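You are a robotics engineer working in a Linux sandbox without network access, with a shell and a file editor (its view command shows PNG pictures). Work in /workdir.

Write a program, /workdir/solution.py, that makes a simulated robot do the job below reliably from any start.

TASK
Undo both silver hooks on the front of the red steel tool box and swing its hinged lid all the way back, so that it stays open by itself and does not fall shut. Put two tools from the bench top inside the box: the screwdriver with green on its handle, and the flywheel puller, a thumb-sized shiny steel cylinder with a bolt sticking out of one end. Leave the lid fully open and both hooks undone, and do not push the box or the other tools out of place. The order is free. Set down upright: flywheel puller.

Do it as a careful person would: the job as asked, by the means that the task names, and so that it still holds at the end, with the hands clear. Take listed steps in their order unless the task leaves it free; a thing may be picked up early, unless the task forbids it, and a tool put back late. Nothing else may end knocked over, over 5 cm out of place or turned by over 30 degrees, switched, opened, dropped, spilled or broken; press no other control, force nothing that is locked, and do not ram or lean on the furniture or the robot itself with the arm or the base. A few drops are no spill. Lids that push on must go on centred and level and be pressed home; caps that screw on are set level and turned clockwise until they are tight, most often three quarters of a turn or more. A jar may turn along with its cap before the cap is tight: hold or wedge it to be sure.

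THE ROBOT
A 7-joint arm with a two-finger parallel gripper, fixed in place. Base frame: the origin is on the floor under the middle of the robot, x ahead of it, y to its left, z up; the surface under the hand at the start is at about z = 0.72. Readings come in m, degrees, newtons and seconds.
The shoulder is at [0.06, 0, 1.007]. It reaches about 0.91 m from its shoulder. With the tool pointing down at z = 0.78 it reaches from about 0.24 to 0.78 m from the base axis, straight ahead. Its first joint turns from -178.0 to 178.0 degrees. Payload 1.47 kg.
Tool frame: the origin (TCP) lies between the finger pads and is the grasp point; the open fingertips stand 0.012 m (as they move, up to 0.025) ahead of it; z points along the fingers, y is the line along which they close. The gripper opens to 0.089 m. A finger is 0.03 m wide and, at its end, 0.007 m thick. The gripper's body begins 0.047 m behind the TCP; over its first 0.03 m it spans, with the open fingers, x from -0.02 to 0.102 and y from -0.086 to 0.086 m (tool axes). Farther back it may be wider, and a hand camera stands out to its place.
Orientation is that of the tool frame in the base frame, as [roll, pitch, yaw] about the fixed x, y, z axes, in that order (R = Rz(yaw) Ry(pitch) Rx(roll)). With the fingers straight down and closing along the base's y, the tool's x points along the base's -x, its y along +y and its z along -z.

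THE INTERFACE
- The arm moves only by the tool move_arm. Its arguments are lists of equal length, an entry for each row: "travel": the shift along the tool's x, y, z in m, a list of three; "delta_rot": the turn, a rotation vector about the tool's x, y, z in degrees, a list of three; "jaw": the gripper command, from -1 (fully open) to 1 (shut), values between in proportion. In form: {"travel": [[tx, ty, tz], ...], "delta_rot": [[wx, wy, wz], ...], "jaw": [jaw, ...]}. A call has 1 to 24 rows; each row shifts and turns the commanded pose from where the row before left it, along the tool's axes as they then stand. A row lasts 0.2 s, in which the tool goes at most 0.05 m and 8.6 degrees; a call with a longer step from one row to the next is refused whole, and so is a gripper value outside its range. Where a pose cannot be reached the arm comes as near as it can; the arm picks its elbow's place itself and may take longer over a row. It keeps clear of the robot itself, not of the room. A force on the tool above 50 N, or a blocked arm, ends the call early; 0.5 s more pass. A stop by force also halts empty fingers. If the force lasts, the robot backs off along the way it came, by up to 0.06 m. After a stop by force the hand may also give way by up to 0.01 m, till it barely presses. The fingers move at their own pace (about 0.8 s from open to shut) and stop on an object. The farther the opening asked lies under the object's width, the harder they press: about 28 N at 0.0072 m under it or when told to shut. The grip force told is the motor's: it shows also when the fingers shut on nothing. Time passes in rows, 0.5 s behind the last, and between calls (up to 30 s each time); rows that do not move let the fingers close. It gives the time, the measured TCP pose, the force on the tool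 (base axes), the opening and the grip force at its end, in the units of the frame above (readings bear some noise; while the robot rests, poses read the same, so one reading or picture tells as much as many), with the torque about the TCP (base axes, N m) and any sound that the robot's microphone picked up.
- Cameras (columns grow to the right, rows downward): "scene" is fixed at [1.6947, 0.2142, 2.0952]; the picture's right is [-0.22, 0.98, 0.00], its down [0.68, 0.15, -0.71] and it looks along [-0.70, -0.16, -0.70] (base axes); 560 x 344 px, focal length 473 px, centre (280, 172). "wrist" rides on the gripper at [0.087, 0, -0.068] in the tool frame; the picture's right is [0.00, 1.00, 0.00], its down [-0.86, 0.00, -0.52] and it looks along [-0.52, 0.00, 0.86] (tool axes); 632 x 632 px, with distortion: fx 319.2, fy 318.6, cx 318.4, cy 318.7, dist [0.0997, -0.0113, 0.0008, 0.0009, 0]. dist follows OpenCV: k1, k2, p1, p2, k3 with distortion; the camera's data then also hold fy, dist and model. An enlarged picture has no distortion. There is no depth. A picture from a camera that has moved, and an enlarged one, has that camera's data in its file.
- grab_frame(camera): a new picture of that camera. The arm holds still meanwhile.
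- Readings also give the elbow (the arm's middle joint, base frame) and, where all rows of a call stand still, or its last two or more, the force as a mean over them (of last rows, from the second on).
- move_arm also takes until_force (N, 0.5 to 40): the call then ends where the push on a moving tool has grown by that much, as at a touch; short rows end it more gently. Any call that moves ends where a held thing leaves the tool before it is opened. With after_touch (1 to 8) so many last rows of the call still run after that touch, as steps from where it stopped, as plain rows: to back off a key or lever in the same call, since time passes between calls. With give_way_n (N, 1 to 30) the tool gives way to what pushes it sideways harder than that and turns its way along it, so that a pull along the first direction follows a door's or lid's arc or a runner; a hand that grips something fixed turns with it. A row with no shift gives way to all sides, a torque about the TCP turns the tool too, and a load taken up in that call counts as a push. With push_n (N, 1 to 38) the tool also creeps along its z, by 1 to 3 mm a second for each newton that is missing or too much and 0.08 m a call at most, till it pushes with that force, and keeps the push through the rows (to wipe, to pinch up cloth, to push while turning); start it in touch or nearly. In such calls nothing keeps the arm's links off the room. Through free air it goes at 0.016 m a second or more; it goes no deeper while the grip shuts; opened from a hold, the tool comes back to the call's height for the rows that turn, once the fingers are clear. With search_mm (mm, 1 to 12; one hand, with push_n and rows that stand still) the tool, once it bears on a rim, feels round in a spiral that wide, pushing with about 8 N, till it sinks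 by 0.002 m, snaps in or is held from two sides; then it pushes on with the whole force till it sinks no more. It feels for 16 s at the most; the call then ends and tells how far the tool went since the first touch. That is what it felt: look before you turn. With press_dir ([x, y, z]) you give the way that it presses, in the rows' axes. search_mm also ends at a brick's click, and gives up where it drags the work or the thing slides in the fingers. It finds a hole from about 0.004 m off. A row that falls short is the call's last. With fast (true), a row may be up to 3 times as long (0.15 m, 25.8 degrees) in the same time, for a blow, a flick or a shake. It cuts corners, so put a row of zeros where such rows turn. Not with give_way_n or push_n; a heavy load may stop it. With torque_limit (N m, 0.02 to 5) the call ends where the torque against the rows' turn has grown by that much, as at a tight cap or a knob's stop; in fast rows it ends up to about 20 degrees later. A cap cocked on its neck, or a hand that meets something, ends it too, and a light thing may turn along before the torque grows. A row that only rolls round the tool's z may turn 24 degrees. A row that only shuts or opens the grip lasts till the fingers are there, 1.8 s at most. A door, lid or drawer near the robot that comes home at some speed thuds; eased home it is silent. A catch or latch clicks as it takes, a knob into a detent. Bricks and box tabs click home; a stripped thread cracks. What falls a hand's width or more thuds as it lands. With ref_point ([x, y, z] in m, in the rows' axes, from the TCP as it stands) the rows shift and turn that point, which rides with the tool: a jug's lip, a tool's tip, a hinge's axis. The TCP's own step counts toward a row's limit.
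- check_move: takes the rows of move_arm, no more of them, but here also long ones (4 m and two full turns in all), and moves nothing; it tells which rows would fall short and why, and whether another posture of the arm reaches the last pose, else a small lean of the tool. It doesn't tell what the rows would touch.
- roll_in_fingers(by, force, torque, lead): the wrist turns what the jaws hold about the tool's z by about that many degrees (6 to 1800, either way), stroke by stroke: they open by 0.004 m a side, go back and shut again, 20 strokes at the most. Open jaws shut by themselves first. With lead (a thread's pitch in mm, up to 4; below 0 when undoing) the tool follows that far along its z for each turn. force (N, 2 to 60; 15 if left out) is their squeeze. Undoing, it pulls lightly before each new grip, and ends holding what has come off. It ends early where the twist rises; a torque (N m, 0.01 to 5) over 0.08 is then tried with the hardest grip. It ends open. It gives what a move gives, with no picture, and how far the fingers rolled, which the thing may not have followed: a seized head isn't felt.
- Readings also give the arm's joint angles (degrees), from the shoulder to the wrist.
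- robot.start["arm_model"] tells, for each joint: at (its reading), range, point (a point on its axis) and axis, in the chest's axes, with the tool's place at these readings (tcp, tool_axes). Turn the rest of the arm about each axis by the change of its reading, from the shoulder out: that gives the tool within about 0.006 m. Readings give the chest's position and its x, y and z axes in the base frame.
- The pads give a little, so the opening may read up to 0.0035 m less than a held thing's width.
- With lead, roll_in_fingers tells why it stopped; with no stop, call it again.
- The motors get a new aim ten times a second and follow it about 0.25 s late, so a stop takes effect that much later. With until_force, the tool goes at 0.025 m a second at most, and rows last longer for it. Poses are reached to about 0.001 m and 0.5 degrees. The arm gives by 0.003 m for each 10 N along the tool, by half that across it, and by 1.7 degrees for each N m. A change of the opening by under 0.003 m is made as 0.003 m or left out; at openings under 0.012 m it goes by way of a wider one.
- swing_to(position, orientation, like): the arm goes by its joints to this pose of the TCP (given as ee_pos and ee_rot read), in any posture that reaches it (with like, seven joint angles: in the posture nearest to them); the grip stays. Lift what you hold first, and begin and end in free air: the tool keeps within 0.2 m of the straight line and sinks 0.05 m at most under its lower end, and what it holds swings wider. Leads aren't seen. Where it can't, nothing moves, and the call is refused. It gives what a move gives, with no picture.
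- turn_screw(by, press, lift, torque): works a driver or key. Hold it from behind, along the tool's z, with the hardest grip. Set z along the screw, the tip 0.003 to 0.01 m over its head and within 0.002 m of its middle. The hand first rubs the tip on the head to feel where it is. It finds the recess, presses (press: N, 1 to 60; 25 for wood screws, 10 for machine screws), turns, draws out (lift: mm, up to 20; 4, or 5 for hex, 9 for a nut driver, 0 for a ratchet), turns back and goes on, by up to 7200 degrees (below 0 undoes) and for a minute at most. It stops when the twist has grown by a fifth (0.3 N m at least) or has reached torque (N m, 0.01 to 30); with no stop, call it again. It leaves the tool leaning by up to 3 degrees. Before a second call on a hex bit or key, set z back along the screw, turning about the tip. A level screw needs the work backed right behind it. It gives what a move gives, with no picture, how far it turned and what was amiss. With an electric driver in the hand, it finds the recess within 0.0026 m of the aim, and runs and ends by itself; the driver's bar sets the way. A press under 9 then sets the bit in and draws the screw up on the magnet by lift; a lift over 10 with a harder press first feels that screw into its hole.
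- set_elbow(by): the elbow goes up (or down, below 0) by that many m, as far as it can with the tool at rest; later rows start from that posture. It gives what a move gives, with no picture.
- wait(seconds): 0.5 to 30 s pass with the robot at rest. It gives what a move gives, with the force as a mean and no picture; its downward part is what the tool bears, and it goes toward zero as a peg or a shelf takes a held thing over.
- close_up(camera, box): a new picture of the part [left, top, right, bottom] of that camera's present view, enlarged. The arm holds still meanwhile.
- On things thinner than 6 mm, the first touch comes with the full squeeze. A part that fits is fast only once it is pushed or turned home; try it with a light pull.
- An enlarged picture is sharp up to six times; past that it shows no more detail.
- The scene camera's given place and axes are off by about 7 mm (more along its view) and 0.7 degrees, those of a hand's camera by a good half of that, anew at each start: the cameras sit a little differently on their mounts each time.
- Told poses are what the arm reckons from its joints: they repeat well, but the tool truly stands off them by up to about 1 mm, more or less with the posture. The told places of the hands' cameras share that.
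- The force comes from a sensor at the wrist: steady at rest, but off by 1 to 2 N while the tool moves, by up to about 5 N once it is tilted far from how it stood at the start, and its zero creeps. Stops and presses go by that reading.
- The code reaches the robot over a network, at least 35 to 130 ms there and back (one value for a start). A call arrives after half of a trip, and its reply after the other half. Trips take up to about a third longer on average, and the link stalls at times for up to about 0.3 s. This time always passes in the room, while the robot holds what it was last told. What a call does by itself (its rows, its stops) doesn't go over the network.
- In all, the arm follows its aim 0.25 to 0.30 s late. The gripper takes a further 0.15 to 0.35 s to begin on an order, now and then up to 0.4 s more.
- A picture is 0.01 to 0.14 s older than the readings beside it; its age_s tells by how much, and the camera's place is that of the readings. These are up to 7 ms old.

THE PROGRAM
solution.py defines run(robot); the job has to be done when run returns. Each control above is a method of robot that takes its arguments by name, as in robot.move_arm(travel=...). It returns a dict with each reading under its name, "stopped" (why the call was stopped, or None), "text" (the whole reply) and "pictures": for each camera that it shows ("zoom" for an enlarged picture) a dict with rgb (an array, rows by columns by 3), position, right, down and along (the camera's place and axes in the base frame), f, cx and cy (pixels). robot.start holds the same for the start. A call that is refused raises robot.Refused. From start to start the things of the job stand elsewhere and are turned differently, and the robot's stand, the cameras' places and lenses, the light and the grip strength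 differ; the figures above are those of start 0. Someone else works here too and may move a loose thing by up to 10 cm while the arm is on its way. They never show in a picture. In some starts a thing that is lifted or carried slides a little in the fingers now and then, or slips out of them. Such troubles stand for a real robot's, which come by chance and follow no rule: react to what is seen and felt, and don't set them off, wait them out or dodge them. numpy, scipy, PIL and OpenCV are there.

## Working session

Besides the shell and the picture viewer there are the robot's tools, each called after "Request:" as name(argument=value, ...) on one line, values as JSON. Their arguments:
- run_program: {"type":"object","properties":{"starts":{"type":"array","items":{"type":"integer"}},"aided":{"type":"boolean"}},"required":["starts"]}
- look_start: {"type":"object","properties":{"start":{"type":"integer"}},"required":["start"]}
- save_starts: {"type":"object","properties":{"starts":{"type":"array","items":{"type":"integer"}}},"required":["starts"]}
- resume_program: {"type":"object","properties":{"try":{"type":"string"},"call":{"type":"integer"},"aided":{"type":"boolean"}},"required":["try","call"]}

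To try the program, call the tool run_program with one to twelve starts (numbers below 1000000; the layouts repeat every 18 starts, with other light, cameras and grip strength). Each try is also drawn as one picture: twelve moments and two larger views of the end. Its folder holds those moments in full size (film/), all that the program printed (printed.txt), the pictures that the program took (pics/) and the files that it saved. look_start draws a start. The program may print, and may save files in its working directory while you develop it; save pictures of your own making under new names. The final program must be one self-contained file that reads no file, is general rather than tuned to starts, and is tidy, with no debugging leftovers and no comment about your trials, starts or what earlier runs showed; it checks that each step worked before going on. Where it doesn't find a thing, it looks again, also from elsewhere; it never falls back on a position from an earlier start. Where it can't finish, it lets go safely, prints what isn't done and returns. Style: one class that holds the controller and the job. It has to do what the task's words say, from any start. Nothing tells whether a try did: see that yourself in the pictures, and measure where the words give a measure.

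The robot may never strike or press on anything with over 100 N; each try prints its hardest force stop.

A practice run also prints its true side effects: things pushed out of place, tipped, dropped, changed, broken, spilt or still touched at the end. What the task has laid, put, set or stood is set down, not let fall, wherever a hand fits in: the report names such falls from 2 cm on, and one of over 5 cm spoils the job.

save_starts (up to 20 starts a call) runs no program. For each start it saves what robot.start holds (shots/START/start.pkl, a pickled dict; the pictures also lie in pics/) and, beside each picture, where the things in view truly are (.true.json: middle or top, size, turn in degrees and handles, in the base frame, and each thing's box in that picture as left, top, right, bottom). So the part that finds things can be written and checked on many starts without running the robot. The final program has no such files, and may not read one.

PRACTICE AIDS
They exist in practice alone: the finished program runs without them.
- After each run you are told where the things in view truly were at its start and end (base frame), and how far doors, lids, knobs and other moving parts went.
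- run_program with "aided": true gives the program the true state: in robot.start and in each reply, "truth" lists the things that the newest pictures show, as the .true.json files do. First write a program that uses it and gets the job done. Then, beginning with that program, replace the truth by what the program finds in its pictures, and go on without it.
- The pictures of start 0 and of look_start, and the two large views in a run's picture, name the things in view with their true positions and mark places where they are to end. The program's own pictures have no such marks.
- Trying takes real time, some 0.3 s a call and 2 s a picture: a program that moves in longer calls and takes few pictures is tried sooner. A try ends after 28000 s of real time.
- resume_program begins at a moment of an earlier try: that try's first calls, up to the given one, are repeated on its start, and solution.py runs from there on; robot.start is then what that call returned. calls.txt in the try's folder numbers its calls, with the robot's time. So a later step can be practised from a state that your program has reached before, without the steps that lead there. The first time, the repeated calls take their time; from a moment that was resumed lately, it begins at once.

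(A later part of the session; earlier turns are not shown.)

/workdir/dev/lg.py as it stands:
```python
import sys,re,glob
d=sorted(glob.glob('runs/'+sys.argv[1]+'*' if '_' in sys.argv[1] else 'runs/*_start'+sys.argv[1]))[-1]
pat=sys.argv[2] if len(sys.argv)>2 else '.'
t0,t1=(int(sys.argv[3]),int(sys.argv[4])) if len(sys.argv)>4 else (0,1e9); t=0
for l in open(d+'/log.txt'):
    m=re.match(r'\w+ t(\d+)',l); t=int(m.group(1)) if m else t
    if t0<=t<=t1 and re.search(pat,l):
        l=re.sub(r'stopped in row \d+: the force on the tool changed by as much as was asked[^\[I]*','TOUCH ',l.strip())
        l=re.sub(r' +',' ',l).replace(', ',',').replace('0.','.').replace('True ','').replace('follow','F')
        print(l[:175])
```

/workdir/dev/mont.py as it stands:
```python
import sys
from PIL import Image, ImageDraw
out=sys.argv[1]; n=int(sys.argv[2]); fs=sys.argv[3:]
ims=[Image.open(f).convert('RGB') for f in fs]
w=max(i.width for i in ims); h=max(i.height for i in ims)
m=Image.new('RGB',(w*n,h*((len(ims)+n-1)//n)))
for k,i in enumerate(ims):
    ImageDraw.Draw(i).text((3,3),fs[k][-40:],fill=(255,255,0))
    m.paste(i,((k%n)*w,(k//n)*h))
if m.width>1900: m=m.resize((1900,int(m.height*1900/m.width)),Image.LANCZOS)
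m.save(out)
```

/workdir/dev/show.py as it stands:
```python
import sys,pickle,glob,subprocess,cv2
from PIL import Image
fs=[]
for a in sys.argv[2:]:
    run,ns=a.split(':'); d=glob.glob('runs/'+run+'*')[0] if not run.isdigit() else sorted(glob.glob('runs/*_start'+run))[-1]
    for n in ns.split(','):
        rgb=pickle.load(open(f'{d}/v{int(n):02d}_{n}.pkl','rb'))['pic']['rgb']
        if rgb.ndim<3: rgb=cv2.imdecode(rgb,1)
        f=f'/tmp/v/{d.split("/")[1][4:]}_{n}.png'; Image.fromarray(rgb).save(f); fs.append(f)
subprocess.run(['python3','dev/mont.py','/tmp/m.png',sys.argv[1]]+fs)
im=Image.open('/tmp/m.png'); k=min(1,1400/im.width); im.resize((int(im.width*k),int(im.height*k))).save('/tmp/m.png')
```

```bash
cd /workdir && python3 dev/lg.py 016_start2 'False' 0 1100 | grep -v 'set_down\|swing_hook' | cut -c1-170; python3 dev/lg.py 016_start2 '.' 440 452 | cut -c1-170; python3 dev/lg.py 016_start2 'see_|VIEW' 535 700 | sed "s/('flat'[^)]*)//" | cut -c1-120 | head -24; echo; python3 dev/lg.py 016_start5 'False|see_|VIEW|grip' 556 630 | sed "s/('flat'[^)]*)//" | grep -v 'set_down\|swing_hook' | cut -c1-150;  python3 dev/lg.py 016_start12 'False' | grep -v 'set_down\|swing_hook' | cut -c1-170
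```

```text
swing t132 False p[ .627 -.238 1.081] h180 q[-12,34,-21,52,12,95,152] f[-.1,.0,-2.1] w.0269 INHAND [-1. 1. 18.] yaw 18.0 tilt 1 [shift_to<travel<_scatter]
F t148 False p[ .638 -.339 .959] h85 q[-28,34,10,79,-42,65,-88] f[.1,.7,-1.2] w.0269 TOUCH INHAND [ . . 16.] yaw 85.0 tilt 33 [creep<travel<_scatter]
swing t151 False p[ .588 -.31 1.081] h85 q[-28,19,11,82,-37,75,-95] f[.2,-.2,-2.0] w.0269 INHAND [-. 1. 16.] yaw 85.0 tilt 32 [shift_to<travel<withdraw]
swing t223 False p[ .625 -.237 1.081] h180 q[-11,33,-20,54,11,94,152] f[-.1,-.5,-2.3] w.0269 INHAND [-1. 1. 18.] yaw 18.0 tilt 0 [shift_to<travel<_scatter]
F t248 False p[ .729 -.316 .8 ] h118 q[-27,51,8,78,-50,34,-104] f[.5,1.1,-1.7] w.0269 TOUCH INHAND [-. 1. 17.] yaw 118.0 tilt 33 [feel<_scatter<_run_module_as_main]
swing t380 False p[ .426 -.443 .89 ] h-166 q[-78,21,22,110,30,45,87] f[.1,-.1,-2.4] w.0312 INHAND [-6. 1. 23.] yaw -76.0 tilt 90 [shift_to<stand_up<pick]
F t448 False p[ .682 -.331 .839] h130 q[-27,44,0,80,-10,42,-150] f[-.2,.2,-1.7] w.03 stopped in row 4: the force on the tool passed its limit at 50 N (the readings are fr
swing t451 False p[ .601 -.288 1.08 ] h130 q[-28,15,3,84,-8,66,-153] f[.1,-.5,-2.1] w.03 INHAND [-1. 1. 17.] yaw -4.0 tilt 16 [shift_to<travel<withdraw]
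F t538 False p[ .615 -.337 .758] h159 q[-27,41,0,105,68,3,107] f[-.1,-.4,-.1] w.0295 TOUCH INHAND [-1. 2. 17.] yaw 31.0 tilt 33 [feel<_scatter<_run_module_as_main]
F t580 False p[ .603 -.32 .863] h-16 q[-31,36,0,84,0,59,-14] f[-.1,-.5,.5] w.048 TOUCH [take<pick<_run_module_as_main]
F t622 False p[ .598 -.318 .752] h164 q[-10,49,-26,87,26,50,151] f[-.2,.3,.6] w.0485 TOUCH INHAND [-7. 2. 18.] yaw 74.0 tilt 90 [feel<reach_round<take<pick]
F t626 False p[ .598 -.318 .753] h164 q[-10,49,-26,87,26,50,151] f[.3,.1,.0] w.0365 TOUCH INHAND [-6. -2. 18.] yaw 75.0 tilt 90 [feel<reach_round<take<pick]
F t725 False p[ .6 -.316 .763] h163 q[4,47,-36,98,15,35,165] f[-.1,-.2,-.7] w.0485 TOUCH INHAND [-6. 1. 31.] yaw 73.0 tilt 90 [feel<reach_round<take<pick]
F t729 False p[ .599 -.316 .765] h163 q[4,47,-36,98,15,35,165] f[-.1,-.2,-.9] w.0353 TOUCH INHAND [-7. 1. 33.] yaw 73.0 tilt 90 [feel<reach_round<take<pick]
F t810 False p[ .606 -.329 .765] h-23 q[-20,43,-8,94,-18,37,11] f[.1,-.4,-.8] w.0475 TOUCH INHAND [ 6. -3. 32.] yaw 66.0 tilt 90 [feel<reach_round<take<pick]
F t813 False p[ .607 -.328 .765] h-23 q[-20,43,-9,94,-18,37,11] f[.0,-.5,-.4] w.0348 TOUCH INHAND [ 6. -2. 33.] yaw 67.0 tilt 90 [feel<reach_round<take<pick]
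F t879 False p[ .608 -.334 .764] h-19 q[-21,43,-8,94,-18,35,7] f[-.1,-.3,-.6] w.0485 TOUCH INHAND [ 4. -3. 31.] yaw 69.0 tilt 90 [feel<reach_round<take<pick]
F t882 False p[ .607 -.333 .765] h-19 q[-21,42,-8,95,-18,35,7] f[.3,-.7,-.8] w.0353 TOUCH INHAND [ 5. -3. 33.] yaw 71.0 tilt 90 [feel<reach_round<take<pick]
F t442 p[ .651 -.314 .955] h130 q[-27,30,1,83,-8,54,-152] f[.1,-.1,-2.2] w.03 INHAND [-1. 1. 17.] yaw -4.0 tilt 15 [creep<travel<_scatter]
F t448 False p[ .682 -.331 .839] h130 q[-27,44,0,80,-10,42,-150] f[-.2,.2,-1.7] w.03 stopped in row 4: the force on the tool passed its limit at 50 N (the readings are fr
F t451 p[ .601 -.288 1.08 ] h130 q[-28,15,3,84,-8,66,-153] f[.1,-.5,-2.1] w.03 INHAND [-1. 1. 17.] yaw -4.0 tilt 16 [rise<travel<withdraw]
swing t451 False p[ .601 -.288 1.08 ] h130 q[-28,15,3,84,-8,66,-153] f[.1,-.5,-2.1] w.03 INHAND [-1. 1. 17.] yaw -4.0 tilt 16 [shift_to<travel<withdraw]
VIEW 39 ('flyw',[.605,-.318,.734],74.0,90) 
VIEW 40 ('flyw',[.605,-.318,.734],74.0,90) 
see_puller [ .5976 -.3178 .7314] ax[-.95 .3 .07] s.39; [ .7185 -.1975 .7305] ax[-.92 -.34 .2 ] s.20; [examine<find<pick]
VIEW 41 ('flyw',[.605,-.318,.734],74.0,90) 
VIEW 42 ('flyw',[.605,-.318,.734],74.0,90) 
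see_puller [ .5979 -.3187 .7326] ax[-.96 .28 -.02] s.45; [ .5637 -.2761 .7353] ax[-.99 .15 .02] s.20; [examine<find<pick
VIEW 43 ('flyw',[.605,-.318,.734],74.0,90) 
VIEW 44 ('flyw',[.605,-.318,.734],74.0,90) 
see_puller [ .5988 -.319 .7344] ax[-.96 .28 -.02] s.45; [ .5679 -.3124 .7335] ax[ .95 -.28 -.11] s.18; [examine<find<pic
VIEW 45 ('flyw',[.605,-.318,.734],74.0,90) 
see_puller [ .5973 -.3175 .7353] ax[-.96 .28 . ] s.63; [ .6237 -.3412 .7332] ax[ .71 -.7 -.04] s.22; [still_there<take<p
VIEW 46 ('flyw',[.603,-.321,.735],77.0,87) 
see_puller [ .5982 -.3217 .7344] ax[-.96 .26 -.04] s.53; [ .6228 -.2968 .7329] ax[-.88 .48 -. ] s.16; [still_there<take<
VIEW 47 ('flyw',[.605,-.319,.734],74.0,90) 
VIEW 48 ('flyw',[.605,-.319,.734],74.0,90) 
see_puller [ .5982 -.3193 .732 ] ax[-.95 .3 -.02] s.47; [ .5679 -.3106 .7326] ax[ .95 -.29 -.09] s.20; [examine<find<pic
VIEW 49 ('flyw',[.605,-.319,.734],74.0,90) 
see_puller [ .5997 -.3196 .7347] ax[-.96 .28 -.02] s.61; [still_there<take<pick]
VIEW 50 ('flyw',[.606,-.326,.734],73.0,90) 
VIEW 51 ('flyw',[.606,-.326,.734],73.0,90) 
see_puller [ .5994 -.3268 .7323] ax[-.95 .3 -.02] s.49; [ .5613 -.2725 .7314] ax[-.97 .26 . ] s.19; [examine<find<pick]

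grip t559 .0888 p[ .655 -.155 1.08 ] h130 q[-40,21,37,79,-24,74,-131] f[.8,.0,-.1] w.0888 [rise<travel<examine<find<pick]
VIEW 46 ('flyw',[.746,-.201,.74],113.0,0) 
VIEW 47 ('flyw',[.746,-.201,.74],113.0,0) 
see_puller [ .7457 -.2003 .748 ] ax[. . 1.] s.48; [ .5576 -.1751 .7311] ax[-.99 .13 -. ] s.17; [examine<find<pick]
VIEW 48 ('flyw',[.746,-.201,.74],113.0,0) 
VIEW 49 ('flyw',[.746,-.201,.74],113.0,0) 
see_puller [ .7451 -.2021 .748 ] ax[. . 1.] s.51; [ .7112 -.0878 .7332] ax[-.94 -.3 .17] s.16; [examine<find<pick]
F t595 False p[ .72 -.196 .902] h-180 q[2,53,-37,56,30,76,151] f[.7,.3,.4] w.0473 TOUCH [take<pick<_run_module_as_main]
grip t599 .0888 p[ .648 -.177 1.08 ] h-180 q[4,37,-40,52,23,97,153] f[.7,-.1,-.2] w.0888 [rise<travel<examine<find<pick]
VIEW 50 ('flyw',[.746,-.201,.74],113.0,0) 
VIEW 51 ('flyw',[.746,-.201,.74],113.0,0) 
see_puller [ .7451 -.2024 .748 ] ax[. . 1.] s.52; [ .7136 -.0878 .7356] ax[-.97 -.25 .06] s.15; [examine<find<pick]
swing t135 False p[ .632 -.219 1.08 ] h-180 q[1,32,-36,61,18,90,150] f[-.2,-.2,-1.6] w.027 INHAND [-. -1. 17.] yaw -18.0 tilt 1 [shift_to<travel<_scatter]
F t164 False p[ .791 -.305 .759] h143 q[-22,64,-1,66,-21,20,-147] f[.4,-.3,-.7] w.027 TOUCH INHAND [-. -. 18.] yaw 144.0 tilt 31 [feel<_scatter<_run_module_as_main]
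swing t233 False p[ .479 -.486 1.08 ] h91 q[-49,51,0,22,0,107,-140] f[-.4,-.1,-1.9] w.0312 INHAND [-5. . 21.] yaw 1.0 tilt 80 [shift_to<travel<clear_away<pick]
F t362 False p[ .781 -.22 .758] h148 q[-24,57,9,78,-48,18,-127] f[-.4,-.3,.2] w.0296 TOUCH INHAND [-1. . 18.] yaw -107.0 tilt 33 [feel<_scatter<_run_module_as_main]
swing t430 False p[ .48 -.485 1.08 ] h90 q[-49,52,2,19,-2,108,-139] f[-.3,-.2,-1.7] w.0312 INHAND [ 3. . 19.] yaw -15.0 tilt 81 [shift_to<travel<clear_away<pick]
F t558 False p[ .782 -.29 .76 ] h130 q[-19,79,-3,28,-5,60,-147] f[-.5,.1,-1.3] w.0296 TOUCH INHAND [-2. -1. 18.] yaw -2.0 tilt 15 [feel<_scatter<_run_module_as_main]
swing t618 False p[ .626 -.234 1.08 ] h-178 q[20,14,-49,93,14,57,148] f[-.3,-.1,-1.6] w.027 INHAND [ 2. -. 16.] yaw -1.0 tilt 8 [shift_to<travel<bare_spot<clear_away<pick
swing t630 False p[ .478 -.485 1.08 ] h90 q[-48,52,-7,21,6,108,-141] f[-.2,-.2,-1.7] w.027 INHAND [ 1. -. 17.] yaw -9.0 tilt 20 [shift_to<travel<clear_away<pick]
F t708 False p[ .758 -.201 .867] h81 q[-2,74,-18,24,-16,84,-87] f[-.4,.1,-2.0] w.03 INHAND [-2. -. 18.] yaw -21.0 tilt 34 [creep<travel<_scatter]
```

```bash
cd /workdir && python3 dev/lg.py 016_start2 'grip|False' 615 1000 | grep -v 'rise<' | cut -c1-140 | sed 's/q\[[^]]*\]//'; python3 dev/show.py 3 016_start2:44,45,46
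```

```text
F t622 False p[ .598 -.318 .752] h164  f[-.2,.3,.6] w.0485 TOUCH INHAND [-7. 2. 18.] yaw 74.0 tilt 90 [feel<reach_
grip t625 .0367 p[ .598 -.317 .755] h164  f[.8,.8,.7] w.0367 INHAND [-6. -2. 2.] yaw 75.0 tilt 90 [reach_round<tak
F t626 False p[ .598 -.318 .753] h164  f[.3,.1,.0] w.0365 TOUCH INHAND [-6. -2. 18.] yaw 75.0 tilt 90 [feel<reach_
grip t634 .036 p[ .598 -.317 .755] h164  f[-.1,-.1,-3.2] w.036 INHAND [-6. -2. 19.] yaw 78.0 tilt 87 [close_on<tak
grip t635 .0415 p[ .598 -.318 .756] h164  f[.4,-.5,-.5] w.0415 INHAND [-6. -2. 21.] yaw 76.0 tilt 90 [close_on<tak
grip t637 .0187 p[ .599 -.318 .768] h164  f[-1.7,1.1,8.0] w.0187 INHAND [-5. 1. 34.] yaw 74.0 tilt 90 [close_on<ta
grip t639 .0485 p[ .599 -.318 .768] h164  f[.4,-.2,-.6] w.0485 INHAND [-6. 1. 34.] yaw 74.0 tilt 90 [take<pick<_ru
grip t676 .036 p[ .599 -.313 .757] h-15  f[-.2,-.2,-2.9] w.036 INHAND [ 6. 3. 25.] yaw 75.0 tilt 90 [close_on<take<p
grip t677 .0415 p[ .599 -.313 .757] h-15  f[.1,.0,-.8] w.0415 INHAND [ 6. 3. 26.] yaw 75.0 tilt 90 [close_on<take<pi
grip t680 .0185 p[ .601 -.311 .769] h-15  f[-1.1,1.4,8.0] w.0185 INHAND [ 5. -3. 36.] yaw 75.0 tilt 90 [close_on<tak
grip t682 .0475 p[ .602 -.31 .771] h-15  f[-.2,-.3,-.8] w.0475 INHAND [ 5. 2. 4.] yaw 73.0 tilt 90 [take<pick<_run_m
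F t725 False p[ .6 -.316 .763] h163  f[-.1,-.2,-.7] w.0485 TOUCH INHAND [-6. 1. 31.] yaw 73.0 tilt 90 [feel<reach_ro
grip t728 .0353 p[ .6 -.316 .766] h163  f[.1,-.2,-.6] w.0353 INHAND [-6. 2. 33.] yaw 73.0 tilt 90 [reach_round<take<
F t729 False p[ .599 -.316 .765] h163  f[-.1,-.2,-.9] w.0353 TOUCH INHAND [-7. 1. 33.] yaw 73.0 tilt 90 [feel<reach_
grip t731 .0 p[ .601 -.313 .771] h163  f[-.1,2.9,4.8] w.0 INHAND [-6. -1. 4.] yaw 73.0 tilt 90 [close_on<take<pick]
grip t733 .0485 p[ .601 -.313 .771] h163  f[-.1,-.4,-.7] w.0485 INHAND [-6. -1. 4.] yaw 73.0 tilt 90 [take<pick<_run
grip t771 .036 p[ .593 -.324 .754] h-15  f[-1.5,-1.5,-.6] w.036 INHAND [ 5. 2. 23.] yaw 77.0 tilt 85 [close_on<take<
grip t772 .0425 p[ .594 -.324 .754] h-15  f[.7,.8,-.4] w.0425 INHAND [ 3. . 24.] yaw 74.0 tilt 90 [close_on<take<pic
grip t777 .0187 p[ .592 -.326 .768] h-15  f[-3.2,-.7,1.3] w.0187 INHAND [ 2. -2. 4.] yaw 73.0 tilt 90 [close_on<take
grip t779 .0475 p[ .593 -.326 .771] h-15  f[-.2,-.5,-.6] w.0475 INHAND [ 2. 2. 44.] yaw 66.0 tilt 90 [take<pick<_run
F t810 False p[ .606 -.329 .765] h-23  f[.1,-.4,-.8] w.0475 TOUCH INHAND [ 6. -3. 32.] yaw 66.0 tilt 90 [feel<reach
grip t812 .0348 p[ .607 -.328 .767] h-23  f[-.1,-.5,-.7] w.0348 INHAND [ 6. -2. 35.] yaw 66.0 tilt 90 [reach_round<
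F t813 False p[ .607 -.328 .765] h-23  f[.0,-.5,-.4] w.0348 TOUCH INHAND [ 6. -2. 33.] yaw 67.0 tilt 90 [feel<reach
grip t816 .0 p[ .609 -.327 .771] h-23  f[.7,1.6,4.2] w.0 INHAND [ 4. 2. 4.] yaw 67.0 tilt 91 [close_on<take<pick]
grip t818 .048 p[ .609 -.327 .771] h-23  f[-.3,-.7,-.5] w.048 INHAND [ 5. 1. 4.] yaw 69.0 tilt 90 [take<pick<_run_m
F t879 False p[ .608 -.334 .764] h-19  f[-.1,-.3,-.6] w.0485 TOUCH INHAND [ 4. -3. 31.] yaw 69.0 tilt 90 [feel<reach
grip t881 .0353 p[ .606 -.333 .766] h-19  f[.0,-.6,-.8] w.0353 INHAND [ 5. -3. 33.] yaw 69.0 tilt 90 [reach_round<ta
F t882 False p[ .607 -.333 .765] h-19  f[.3,-.7,-.8] w.0353 TOUCH INHAND [ 5. -3. 33.] yaw 71.0 tilt 90 [feel<reach_
grip t884 .0 p[ .609 -.331 .771] h-19  f[.2,1.7,4.5] w.0 INHAND [ 4. 2. 4.] yaw 73.0 tilt 90 [close_on<take<pick]
grip t886 .0485 p[ .608 -.331 .771] h-19  f[-.2,-.3,-.7] w.0485 INHAND [ 5. 2. 4.] yaw 73.0 tilt 90 [take<pick<_run_
```

View /tmp/m.png

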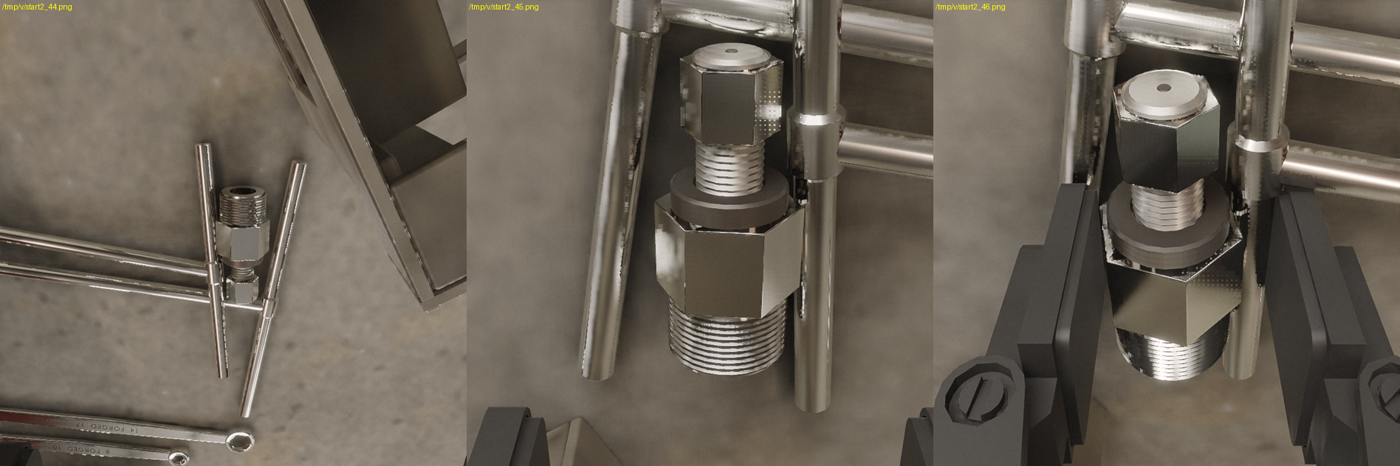

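```bash
cd /workdir && (cat dev/main.py dev/dbg.py dev/e8.py; echo "WHAT,ROUNDS='screwdriver',6") > solution.py
```

```text
(no output)
```

Request:
run_program(starts=[4,9], aided=true)

```text
start 4: the program ran to its end; ended at 434 s after 223 calls; force stops 1, the hardest at 87 N; side effects: none; picture: runs/017_start4/film.png
truly, at the start (base frame, m): left tool box hook middle [0.667, 0.3, 0.833], turned to 0.0 degrees (shut 0.0, open 90.0); right tool box hook middle [0.433, 0.3, 0.833], turned to 0.0 degrees (shut 0.0, open 90.0); tool box lid middle [0.55, 0.212, 0.856], turned to -0.0 degrees (shut 0.0, open 100.0); flywheel puller middle [0.675, -0.155, 0.74], turned 180.0 degrees; flat screwdriver middle [0.507, -0.361, 0.731], turned 175.0 degrees
truly, at the end (base frame, m): left tool box hook middle [0.699, 0.3, 0.788], turned to 90.0 degrees (shut 0.0, open 90.0); right tool box hook middle [0.401, 0.3, 0.788], turned to 89.8 degrees (shut 0.0, open 90.0); tool box lid middle [0.55, 0.086, 0.909], turned to 100.0 degrees (shut 0.0, open 100.0); steel tool box top [0.55, 0.21, 0.722], turned 180.0 degrees; flat screwdriver middle [0.648, -0.424, 0.725], turned -79.0 degrees; steel tool box middle [0.55, 0.21, 0.775], turned 180.0 degrees
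truly, parts that move: left tool box hook turns from 0 (shut) to 90 (open) degrees: 0 at the start, 0 to 90 on the way, 90 at the end; right tool box hook turns from 0 (shut) to 90 (open) degrees: 0 at the start, 0 to 90 on the way, 89.8 at the end; tool box lid turns from 0 (shut) to 100 (open) degrees: -0 at the start, -0 to 100 on the way, 100 at the end; puller bolt turns from 0 (shut) to 1440 (open) degrees: 0 at the start, 0 to 0 on the way, 0 at the end; puller spindle slides from 0 (shut) to 6 (open) mm: 0 at the start, 0 to 0 on the way, 0 at the end; breather hose tip turns from -70 (shut) to 70 (open) degrees: -0 at the start, -0.2 to -0 on the way, -0.2 at the end; stator lead arch turns from -70 (shut) to 70 (open) degrees: -0.5 at the start, -1 to -0.5 on the way, -1 at the end; stator lead drop turns from -70 (shut) to 70 (open) degrees: -0 at the start, -0 to -0 on the way, -0 at the end
 picked after 40 s, 6 views, 0 misses t=127
 FAILED t=134 the force on the tool passed its limit at 87 N (the readings are from after the stop); the commanded pose is now the measured one
 picked after 43 s, 6 views, 0 misses t=210
scatter screwdriver [ 0.009 -0.568  0.   ] 
 picked after 48 s, 6 views, 0 misses t=281
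scatter screwdriver [ 0.023 -0.55   0.   ] 
 FAILED t=370 stopped in row 4: the force on the tool changed by as much as was asked; the commanded pose now lies on the row's line, as far along as the tool got
 FAILED t=390 stopped in row 4: the force on the tool changed by as much as was asked; the commanded pose now lies on the row's line, as far along as the tool got
 FAILED t=410 stopped in row 4: the force on the tool changed by as much as was asked; the commanded pose now lies on the row's line, as far along as the tool got
 FAILED t=429 stopped in row 4: the force on the tool changed by as much as was asked; the commanded pose now lies on the row's line, as far along as the tool got

start 9: the program ran to its end; ended at 684 s after 323 calls; force stops 0; side effects: screwdriver is still touched; picture: runs/017_start9/film.png
truly, at the start (base frame, m): left tool box hook middle [0.667, 0.2, 0.833], turned to 0.0 degrees (shut 0.0, open 90.0); right tool box hook middle [0.433, 0.2, 0.833], turned to 0.0 degrees (shut 0.0, open 90.0); tool box lid middle [0.55, 0.112, 0.856], turned to -0.0 degrees (shut 0.0, open 100.0); flywheel puller middle [0.675, -0.255, 0.74], turned 180.0 degrees; flat screwdriver middle [0.475, -0.502, 0.731], turned -41.0 degrees; long ring spanner middle [0.482, -0.177, 0.724], turned 66.0 degrees; pliers middle [0.432, -0.117, 0.728], turned 70.0 degrees; small ring spanner middle [0.467, -0.149, 0.724], turned 67.0 degrees; long t-spanner middle [0.592, -0.225, 0.727], turned 155.0 degrees
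truly, at the end (base frame, m): left tool box hook middle [0.698, 0.201, 0.788], turned to 90.0 degrees (shut 0.0, open 90.0); right tool box hook middle [0.401, 0.2, 0.788], turned to 90.0 degrees (shut 0.0, open 90.0); tool box lid middle [0.55, -0.014, 0.909], turned to 100.0 degrees (shut 0.0, open 100.0); flywheel puller middle [0.675, -0.255, 0.74], turned 180.0 degrees; steel tool box top [0.55, 0.11, 0.722], turned -180.0 degrees; flat screwdriver middle [0.545, -0.351, 0.804], turned 101.0 degrees; long t-spanner middle [0.592, -0.225, 0.727], turned 155.0 degrees; short t-spanner middle [0.614, -0.232, 0.73], turned 153.0 degrees; puller bolt middle [0.675, -0.255, 0.779], turned to 0.0 degrees (shut 0.0, open 1440.0); long ring spanner middle [0.482, -0.177, 0.724], turned 66.0 degrees; engine stand middle [0.822, -0.522, 0.825], turned -166.0 degrees; oil plug bolt middle [0.809, -0.406, 1.036], turned 180.0 degrees; chain sprocket middle [0.767, -0.51, 1.05], turned 180.0 degrees; motorcycle engine middle [0.856, -0.528, 0.975], turned 180.0 degrees; flywheel middle [0.906, -0.434, 1.071], turned 180.0 degrees; magneto cover middle [0.943, -0.211, 0.746], turned 166.0 degrees
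truly, parts that move: left tool box hook turns from 0 (shut) to 90 (open) degrees: 0 at the start, 0 to 90 on the way, 90 at the end; right tool box hook turns from 0 (shut) to 90 (open) degrees: 0 at the start, 0 to 90 on the way, 90 at the end; tool box lid turns from 0 (shut) to 100 (open) degrees: -0 at the start, -0 to 100 on the way, 100 at the end; puller bolt turns from 0 (shut) to 1440 (open) degrees: 0 at the start, 0 to 0 on the way, 0 at the end; puller spindle slides from 0 (shut) to 6 (open) mm: 0 at the start, 0 to 0 on the way, 0 at the end
 picked after 37 s, 6 views, 0 misses t=119
scatter screwdriver [ 0.012 -0.575  0.   ] 
 picked after 46 s, 6 views, 0 misses t=189
 FAILED t=208 stopped in row 4: the force on the tool changed by as much as was asked; the commanded pose now lies on the row's line, as far along as the tool got
 picked after 28 s, 4 views, 0 misses t=273
scatter screwdriver [ 0.013 -0.506  0.   ] 
 picked after 45 s, 6 views, 0 misses t=343
scatter screwdriver [ 0.03 -0.61  0.  ] 
 picked after 45 s, 6 views, 0 misses t=418
scatter screwdriver [ 0.01  -0.546  0.   ] 
 picked after 53 s, 6 views, 0 misses t=497
scatter screwdriver [ 0.025 -0.523  0.   ] 
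 picked after 165 s, 14 views, 4 misses t=684
```

```bash
cd /workdir && wc -l dev/main.py && sed -n 1,330p dev/main.py
```

```text
923 dev/main.py
"""Open the red tool box and put the green screwdriver and the flywheel puller into it.

Everything is found with the wrist camera. Lengths are in m, angles in degrees.
The box frame has its origin under the middle of the box, x along it and y to the hooks.
A heading is the direction, seen from above, of the camera's side of the hand.
"""
from collections import Counter
from contextlib import suppress
from functools import cache, partial
from itertools import combinations, product
from types import SimpleNamespace

import cv2
import numpy as np
from scipy.ndimage import gaussian_filter1d, map_coordinates
from scipy.optimize import least_squares
from scipy.spatial.transform import Rotation

X, Y, Z = np.eye(3)
BENCH = 0.72
TRAVEL_Z = BENCH + 0.36
CLOSE_Z = BENCH + 0.235
OPEN = 0.089
TRIES = 5

# The corners of the camera and of the hand's body, in the tool frame.
HAND = np.array([[0.102, 0, -0.047], [0.102, 0, -0.11], [-0.07, 0, -0.1], [-0.07, 0, -0.14]])

# The box, in its own frame.
BODY_HALF = np.array([0.18, 0.0795, 0.055])
LID_HALF = np.array([0.18, 0.0795, 0.0143])
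HINGE = np.array([0, -0.083, 0.109])
LID_MIDDLE = np.array([0, 0.083, 0.0153])
HANDLE = np.array([0, 0.103, 0.062])
LID_BACK = 100
FLOOR = 0.002
HOOK_PIVOT = np.array([0.11, 0, 0.074])
HOOK_KNOB = np.array([0.009, 0.098, 0.043])
HOOK_SHANK = np.array([[0.009, 0.088, z] for z in np.linspace(0.018, 0.05, 9)])
HOOK_UNDONE = 75

# The puller from its foot up: start, end, radius and kind of each part. A nut's radius is to its flats.
PULLER = [(0, 0.018, 0.013, "thread"), (0.018, 0.037, 0.0135, "nut"), (0.037, 0.041, 0.012, "plain"),
          (0.041, 0.053, 0.0065, "thread"), (0.053, 0.0665, 0.0085, "nut"), (0.0665, 0.0685, 0.0075, "plain")]
GREEN_NECK, GREEN_BUTT, DRIVER_GRIP, DRIVER_HALF, DRIVER_RADIUS = -0.0105, -0.086, -0.041, 0.092, 0.011
PULLER_GRIP, PULLER_RADIUS = 0.028, 0.0135

# Places over which the hand looks the bench over, in the box frame.
SURVEY = [[0.03, -0.33, 0], [-0.16, -0.55, 0], [-0.18, -0.27, 0], [-0.15, 0.03, 0], [0.08, 0.1, 0], [-0.2, -0.75, 0]]

# Pictures are straightened to this ideal camera.
SIZE, FOCAL = 632, 340.0
CENTRE = (SIZE - 1) / 2
RED, GREEN = 0.06, 0.05


def turn(axis, angle):
    return Rotation.from_rotvec(np.radians(angle) * np.asarray(axis, float)).as_matrix()


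def down(heading, pitch=0):
    """The tool's axes with the fingers pointing down; a pitch lifts the camera's side."""
    return turn(Z, heading) @ np.diag([1.0, -1.0, -1.0]) @ turn(Y, pitch)


def wrap(angle):
    return (angle + 180) % 360 - 180


def direction(vector):
    return np.degrees(np.arctan2(vector[1], vector[0]))


def unit(vectors):
    return vectors / np.linalg.norm(vectors, axis=-1, keepdims=True)


def camera_axes(picture):
    return Rotation.from_matrix(np.column_stack([picture[key] for key in ("right", "down", "along")])).as_matrix()


def climb(score, guess, steps, rounds):
    """Pattern search for the top of score near guess; the steps are halved each round."""
    best = np.array(guess, float)
    top = score(best)
    for size in 0.5 ** np.arange(rounds):
        for _ in range(40):
            trials = [best + sign * size * step for step in np.diag(steps) for sign in (-1, 1)]
            values = [score(trial) for trial in trials]
            if max(values) <= top:
                break
            best, top = trials[np.argmax(values)], max(values)
    return best, top


@cache
def puller_marks(eye):
    """The puller's edges that show from a direction, as points and tangents; a point on a bare flat has none."""
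    eye, marks = unit(np.array(eye) + 0.01), []
    for start, end, radius, kind in PULLER:
        heights = np.linspace(start + 0.002, end - 0.002, int((end - start) / 0.004))
        if kind == "nut":
            half = radius / np.sqrt(3)
            flat = [([radius, half, z], Z) for z in heights] + [([radius, 0, z], 0 * Z) for z in heights[1:-1]]
            flat += [([radius, part * half, z], Y) for part in (-0.6, 0, 0.6) for z in (start, end)]
            marks += [np.array(flat) @ turn(Z, angle).T for angle in range(0, 360, 60)]
        else:
            rings = np.array([([radius, 0, z], Y) for z in (heights if kind == "thread" else [end])])
            marks += [rings @ turn(Z, angle).T for angle in np.arange(0, 360, 0.23 / radius)]
            marks += [[(side * radius * unit(np.cross(Z, eye)) + z * Z, Z)] for z in heights for side in (-1, 1)]
    points, tangents = np.concatenate(marks).transpose(1, 0, 2)
    rays = points[:, None] + np.arange(0.002, 0.05, 0.002)[:, None] * eye
    to_flats = np.max([abs(rays @ turn(Z, angle)[0]) for angle in (0, 60, 120)], axis=0)
    shown = np.ones(len(points), bool)
    for start, end, radius, kind in PULLER:
        out = to_flats if kind == "nut" else np.linalg.norm(rays[..., :2], axis=-1)
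        shown &= ~((start < rays[..., 2]) & (rays[..., 2] < end) & (out < radius - 0.0002)).any(1)
    return points[shown] - PULLER_GRIP * Z, tangents[shown]


class ToolBoxJob:
    def __init__(self, robot):
        self.robot = robot
        self.model = {key: np.array(value) for key, value in robot.start["arm_model"].items()}
        self.chest = np.array(robot.start["chest position"])
        self.shoulder = self.chest + self.model["point"][0]
        self.state = robot.start
        self.place, self.axes = self.measured()
        self.opening = OPEN
        self.load = None
        self.lens = robot.start["pictures"]["wrist"]
        self.lens_place, self.lens_axes = (self.lens["position"] - self.place) @ self.axes, self.axes.T @ camera_axes(self.lens)
        self.mount = np.zeros(6)
        # Most of what the camera sees is grey, which gives its colour cast.
        colours = self.lens["rgb"][::4, ::4].reshape(-1, 3) + 1.0
        self.cast = np.median(colours / colours[:, 1:2], axis=0).astype(np.float32)
        self.box = None
        self.last_seen = {}
        self.inside = {}
        self.put = set()
        self.missed = []
        self.spot = None

    # ------------------------------------------------------------------ the arm

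    def measured(self):
        return np.array(self.state["ee_pos"]), Rotation.from_euler("xyz", self.state["ee_rot"], degrees=True).as_matrix()

    def rest(self):
        self.state = self.robot.wait(seconds=0.5)
        self.place, self.axes = self.measured()

    def follow(self, poses, step=0.04, **stops):
        """Take the tool through (place, axes) poses; False if it was stopped or fell short."""
        rows = []
        place, axes = self.place, self.axes
        for goal, goal_axes in poses:
            spin = Rotation.from_matrix(axes.T @ goal_axes).as_rotvec(degrees=True)
            count = int(max(np.linalg.norm(goal - place) / step, np.linalg.norm(spin) / 8)) + 1
            shift, spin = (goal - place) / count, spin / count
            for _ in range(count):
                travel = axes.T @ shift
                place, axes = place + shift, axes @ turn(spin, 1)
                rows.append((travel.tolist(), spin.tolist(), place, axes))
        for first in range(0, len(rows), 24):
            travels, spins, places, frames = zip(*rows[first:first + 24])
            jaws = [1 - 2 * self.opening / OPEN] * len(travels)
            self.state = self.robot.move_arm(travel=list(travels), delta_rot=list(spins), jaw=jaws, **stops)
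            self.place, self.axes = places[-1], frames[-1]
            place, axes = self.measured()
            lag = np.linalg.norm(place - self.place)
            if self.state["stopped"] or lag > 0.015 or np.abs(axes - self.axes).max() > 0.08:
                self.place, self.axes = place, axes
                return False
        return True

    def go(self, place, axes=None):
        """A move through free air, which has to succeed."""
        self.go_through([(place, self.axes if axes is None else axes)])

    def go_through(self, poses, **stops):
        if not self.follow(poses, **stops):
            raise RuntimeError(self.state["stopped"] or "the arm fell short of a pose")

    def creep(self, place, axes):
        """A slow move near other things, which has to succeed without a touch."""
        self.go_through([(place, axes)], until_force=8)

    def feel(self, shift, force, step=0.02):
        """Shift the tool slowly; True if it touched something on the way."""
        return not self.follow([(self.place + shift, self.axes)], step, until_force=force)

    def grip(self, opening):
        """Drive the fingers to an opening and return the width that they reach."""
        self.opening = min(opening, OPEN)
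        self.state = self.robot.move_arm(travel=[[0, 0, 0]], delta_rot=[[0, 0, 0]], jaw=[1 - 2 * self.opening / OPEN])
        return self.state["width"]

    def bearing(self, place):
        return direction(place - self.shoulder)

    def drawn_in(self, place):
        """The place nearest to this one that the hand easily reaches pointing down."""
        out = (place - self.shoulder) * [1, 1, 0]
        reach = 0.076 + np.sqrt(0.625 ** 2 - (place[2] + 0.247 - self.shoulder[2]) ** 2)
        return place - out * max(0, 1 - reach / np.linalg.norm(out))

    def wrist_turn(self, place, heading):
        """About what the last joint reads with the hand down at this place and heading."""
        return wrap(self.bearing(place) - heading)

    def glide(self, place, axes):
        """Go straight to a pose, turning the hand the way round that its last joint allows."""
        start, end = direction(self.axes[:, 0]), direction(axes[:, 0])
        joint = self.state["joint angles"][6]
        joint += wrap(self.wrist_turn(self.place, start) - joint)
        sweep = self.bearing(place) - self.wrist_turn(place, end) - self.bearing(self.place) + joint
        thirds = [(self.place + (place - self.place) * part, down(start + sweep * part)) for part in (1 / 3, 2 / 3)]
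        self.go_through((thirds if abs(sweep) > 150 else []) + [(place, axes)])

    def shift_to(self, place, axes):
        """Go to a pose through free air and take up the plain posture there, with the elbow on top."""
        joints = [self.bearing(place), 15, 0, 90, 0, 75, self.wrist_turn(place, direction(axes[:, 0]))]
        if not self.swing(place, axes, joints):
            self.glide(place, axes)
            self.state = self.robot.set_elbow(by=0.2)

    def rise(self):
        """Go up to a height that clears the open lid, and open an empty hand."""
        if self.place[2] < TRAVEL_Z - 0.01:
            heights = (max(self.place[2], CLOSE_Z), TRAVEL_Z)
            self.go_through([(self.drawn_in(np.append(self.place[:2], z)), self.axes) for z in heights])
        if self.load is None and self.opening < OPEN:
            self.grip(OPEN)

    def travel(self, place, axes):
        """Go to a pose by way of that height."""
        self.rise()
        self.shift_to(self.drawn_in(np.append(place[:2], max(TRAVEL_Z, place[2]))), axes)
        if place[2] < CLOSE_Z - 0.01:
            self.creep(self.drawn_in(np.append(place[:2], CLOSE_Z)), axes)
        if np.linalg.norm(place - self.place) > 0.004:
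            self.creep(place, axes)

    def swing(self, place, axes, joints):
        """Go to a pose by the joints; False if the robot finds no way."""
        try:
            self.state = self.robot.swing_to(
                position=place.tolist(), like=[float(angle) for angle in joints],
                orientation=Rotation.from_matrix(axes).as_euler("xyz", degrees=True).tolist())
        except self.robot.Refused:
            return False
        self.place, self.axes = self.measured()
        if self.state["stopped"]:
            raise RuntimeError(self.state["stopped"])
        return True

    def links(self, joints):
        """The tool's place and axes, and each joint's point and axis, at these joint angles."""
        model, axes, origin, points, lines = self.model, np.eye(3), self.chest, [], []
        for point, axis, angle in zip(model["point"], unit(model["axis"]), joints - model["at"]):
            points.append(origin + axes @ point)
            lines.append(axes @ axis)
            axes = axes @ turn(axis, angle)
            origin = points[-1] - axes @ point
        return origin + axes @ model["tcp"], axes @ model["tool_axes"].T, points, lines

    def lead_elbow_off_lid(self):
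        """Swivel the elbow to the box's front, until the wrist's bulge will pass the open lid."""
        def room(joints):
            _, _, points, lines = self.links(joints)
            return self.to_box(points[5] - 0.08 * lines[5])[1] + 0.112

        def swivelled(joints, by):
            def misfit(rest):
                tool, tool_axes, _, _ = self.links(np.r_[joints[0] + by, rest])
                return np.r_[tool - place, 0.2 * Rotation.from_matrix(tool_axes @ axes.T).as_rotvec()]

            return np.r_[joints[0] + by, least_squares(misfit, joints[1:] - by * np.eye(6)[1], x_scale=100).x]

        place, axes = self.place, self.axes
        for _ in range(6):
            now = np.array(self.state["joint angles"], float)
            best = max((swivelled(now, by) for by in (-15, 15)), key=room)
            if room(now) > min(0.028, room(best) - 0.001) or not self.swing(place, axes, best):
                break

    # --------------------------------------------------------------- the camera

    def look(self, at=None, span=0.15):
        """A picture from the wrist, or an enlarged one of what lies within span of a place."""
        self.rest()
        if at is None:
            return self.prepare(self.robot.grab_frame(camera="wrist")["pictures"]["wrist"], self.state["width"])
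        seen = ((at - self.place) @ self.axes - self.lens_place) @ self.lens_axes
        half = min(self.lens["f"] * span / seen[2], CENTRE)
        middle = np.clip(CENTRE + self.lens["f"] * seen[:2] / seen[2], half, SIZE - half)
        box = np.r_[middle - half, middle + half].astype(int).tolist()
        return self.prepare(self.robot.close_up(camera="wrist", box=box)["pictures"]["zoom"], self.state["width"])

    def prepare(self, picture, width):
        """A straightened picture, with the maps that the searches use."""
        rgb, focal, centre, whole = picture["rgb"], picture["f"], np.array([picture["cx"], picture["cy"]]), True
        if "dist" in picture:
            lens = np.array([[focal, 0, centre[0]], [0, picture["fy"], centre[1]], [0, 0, 1]])
            ideal = np.array([[FOCAL, 0, CENTRE], [0, FOCAL, CENTRE], [0, 0, 1]])
            maps = cv2.initUndistortRectifyMap(lens, np.array(picture["dist"]), None, ideal, (SIZE, SIZE), cv2.CV_32FC1)
            rgb, focal, centre = cv2.remap(rgb, *maps, cv2.INTER_CUBIC, borderMode=cv2.BORDER_REPLICATE), FOCAL, ideal[:2, 2]
            whole = (np.minimum(*maps) > 2) & (np.maximum(*maps) < SIZE - 3)
        red, green, blue = cv2.split(cv2.GaussianBlur(rgb / self.cast, (0, 0), 0.7))
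        total = red + green + blue + 30
        shade = np.log(total + 30)
        rows, columns = (np.indices(shade.shape) - centre[::-1, None, None]) / focal
        aside = abs(columns) - width / 0.28
        fingers = (rows > 0.09 + 0.06 * (width > 0.08)) & (aside > 0) & (aside < 0.15 + (rows - 0.1) * (0.7 + 5 * width))
        return SimpleNamespace(
            grey=cv2.cvtColor(rgb, cv2.COLOR_RGB2GRAY), paint=red - green, silver=green,
            free=whole & ~fingers & (rows < 0.68),
            slope=(cv2.Sobel(shade, -1, 1, 0) + 1j * cv2.Sobel(shade, -1, 0, 1)) / 8,
            redness=(red - green) / total, greenness=(green - np.maximum(red, blue)) / total,
            focal=focal, centre=centre, place=np.array(picture["position"]), axes=camera_axes(picture))

    def eye(self, view):
        """The camera's place and axes, with the fault of its mount taken out."""
        return view.place + view.axes @ self.mount[:3], view.axes @ turn(self.mount[3:], 1)

    def project(self, view, points):
        place, axes = self.eye(view)
        seen = (points - place) @ axes
        return view.centre + view.focal * seen[..., :2] / np.maximum(seen[..., 2:], 1e-3)
```

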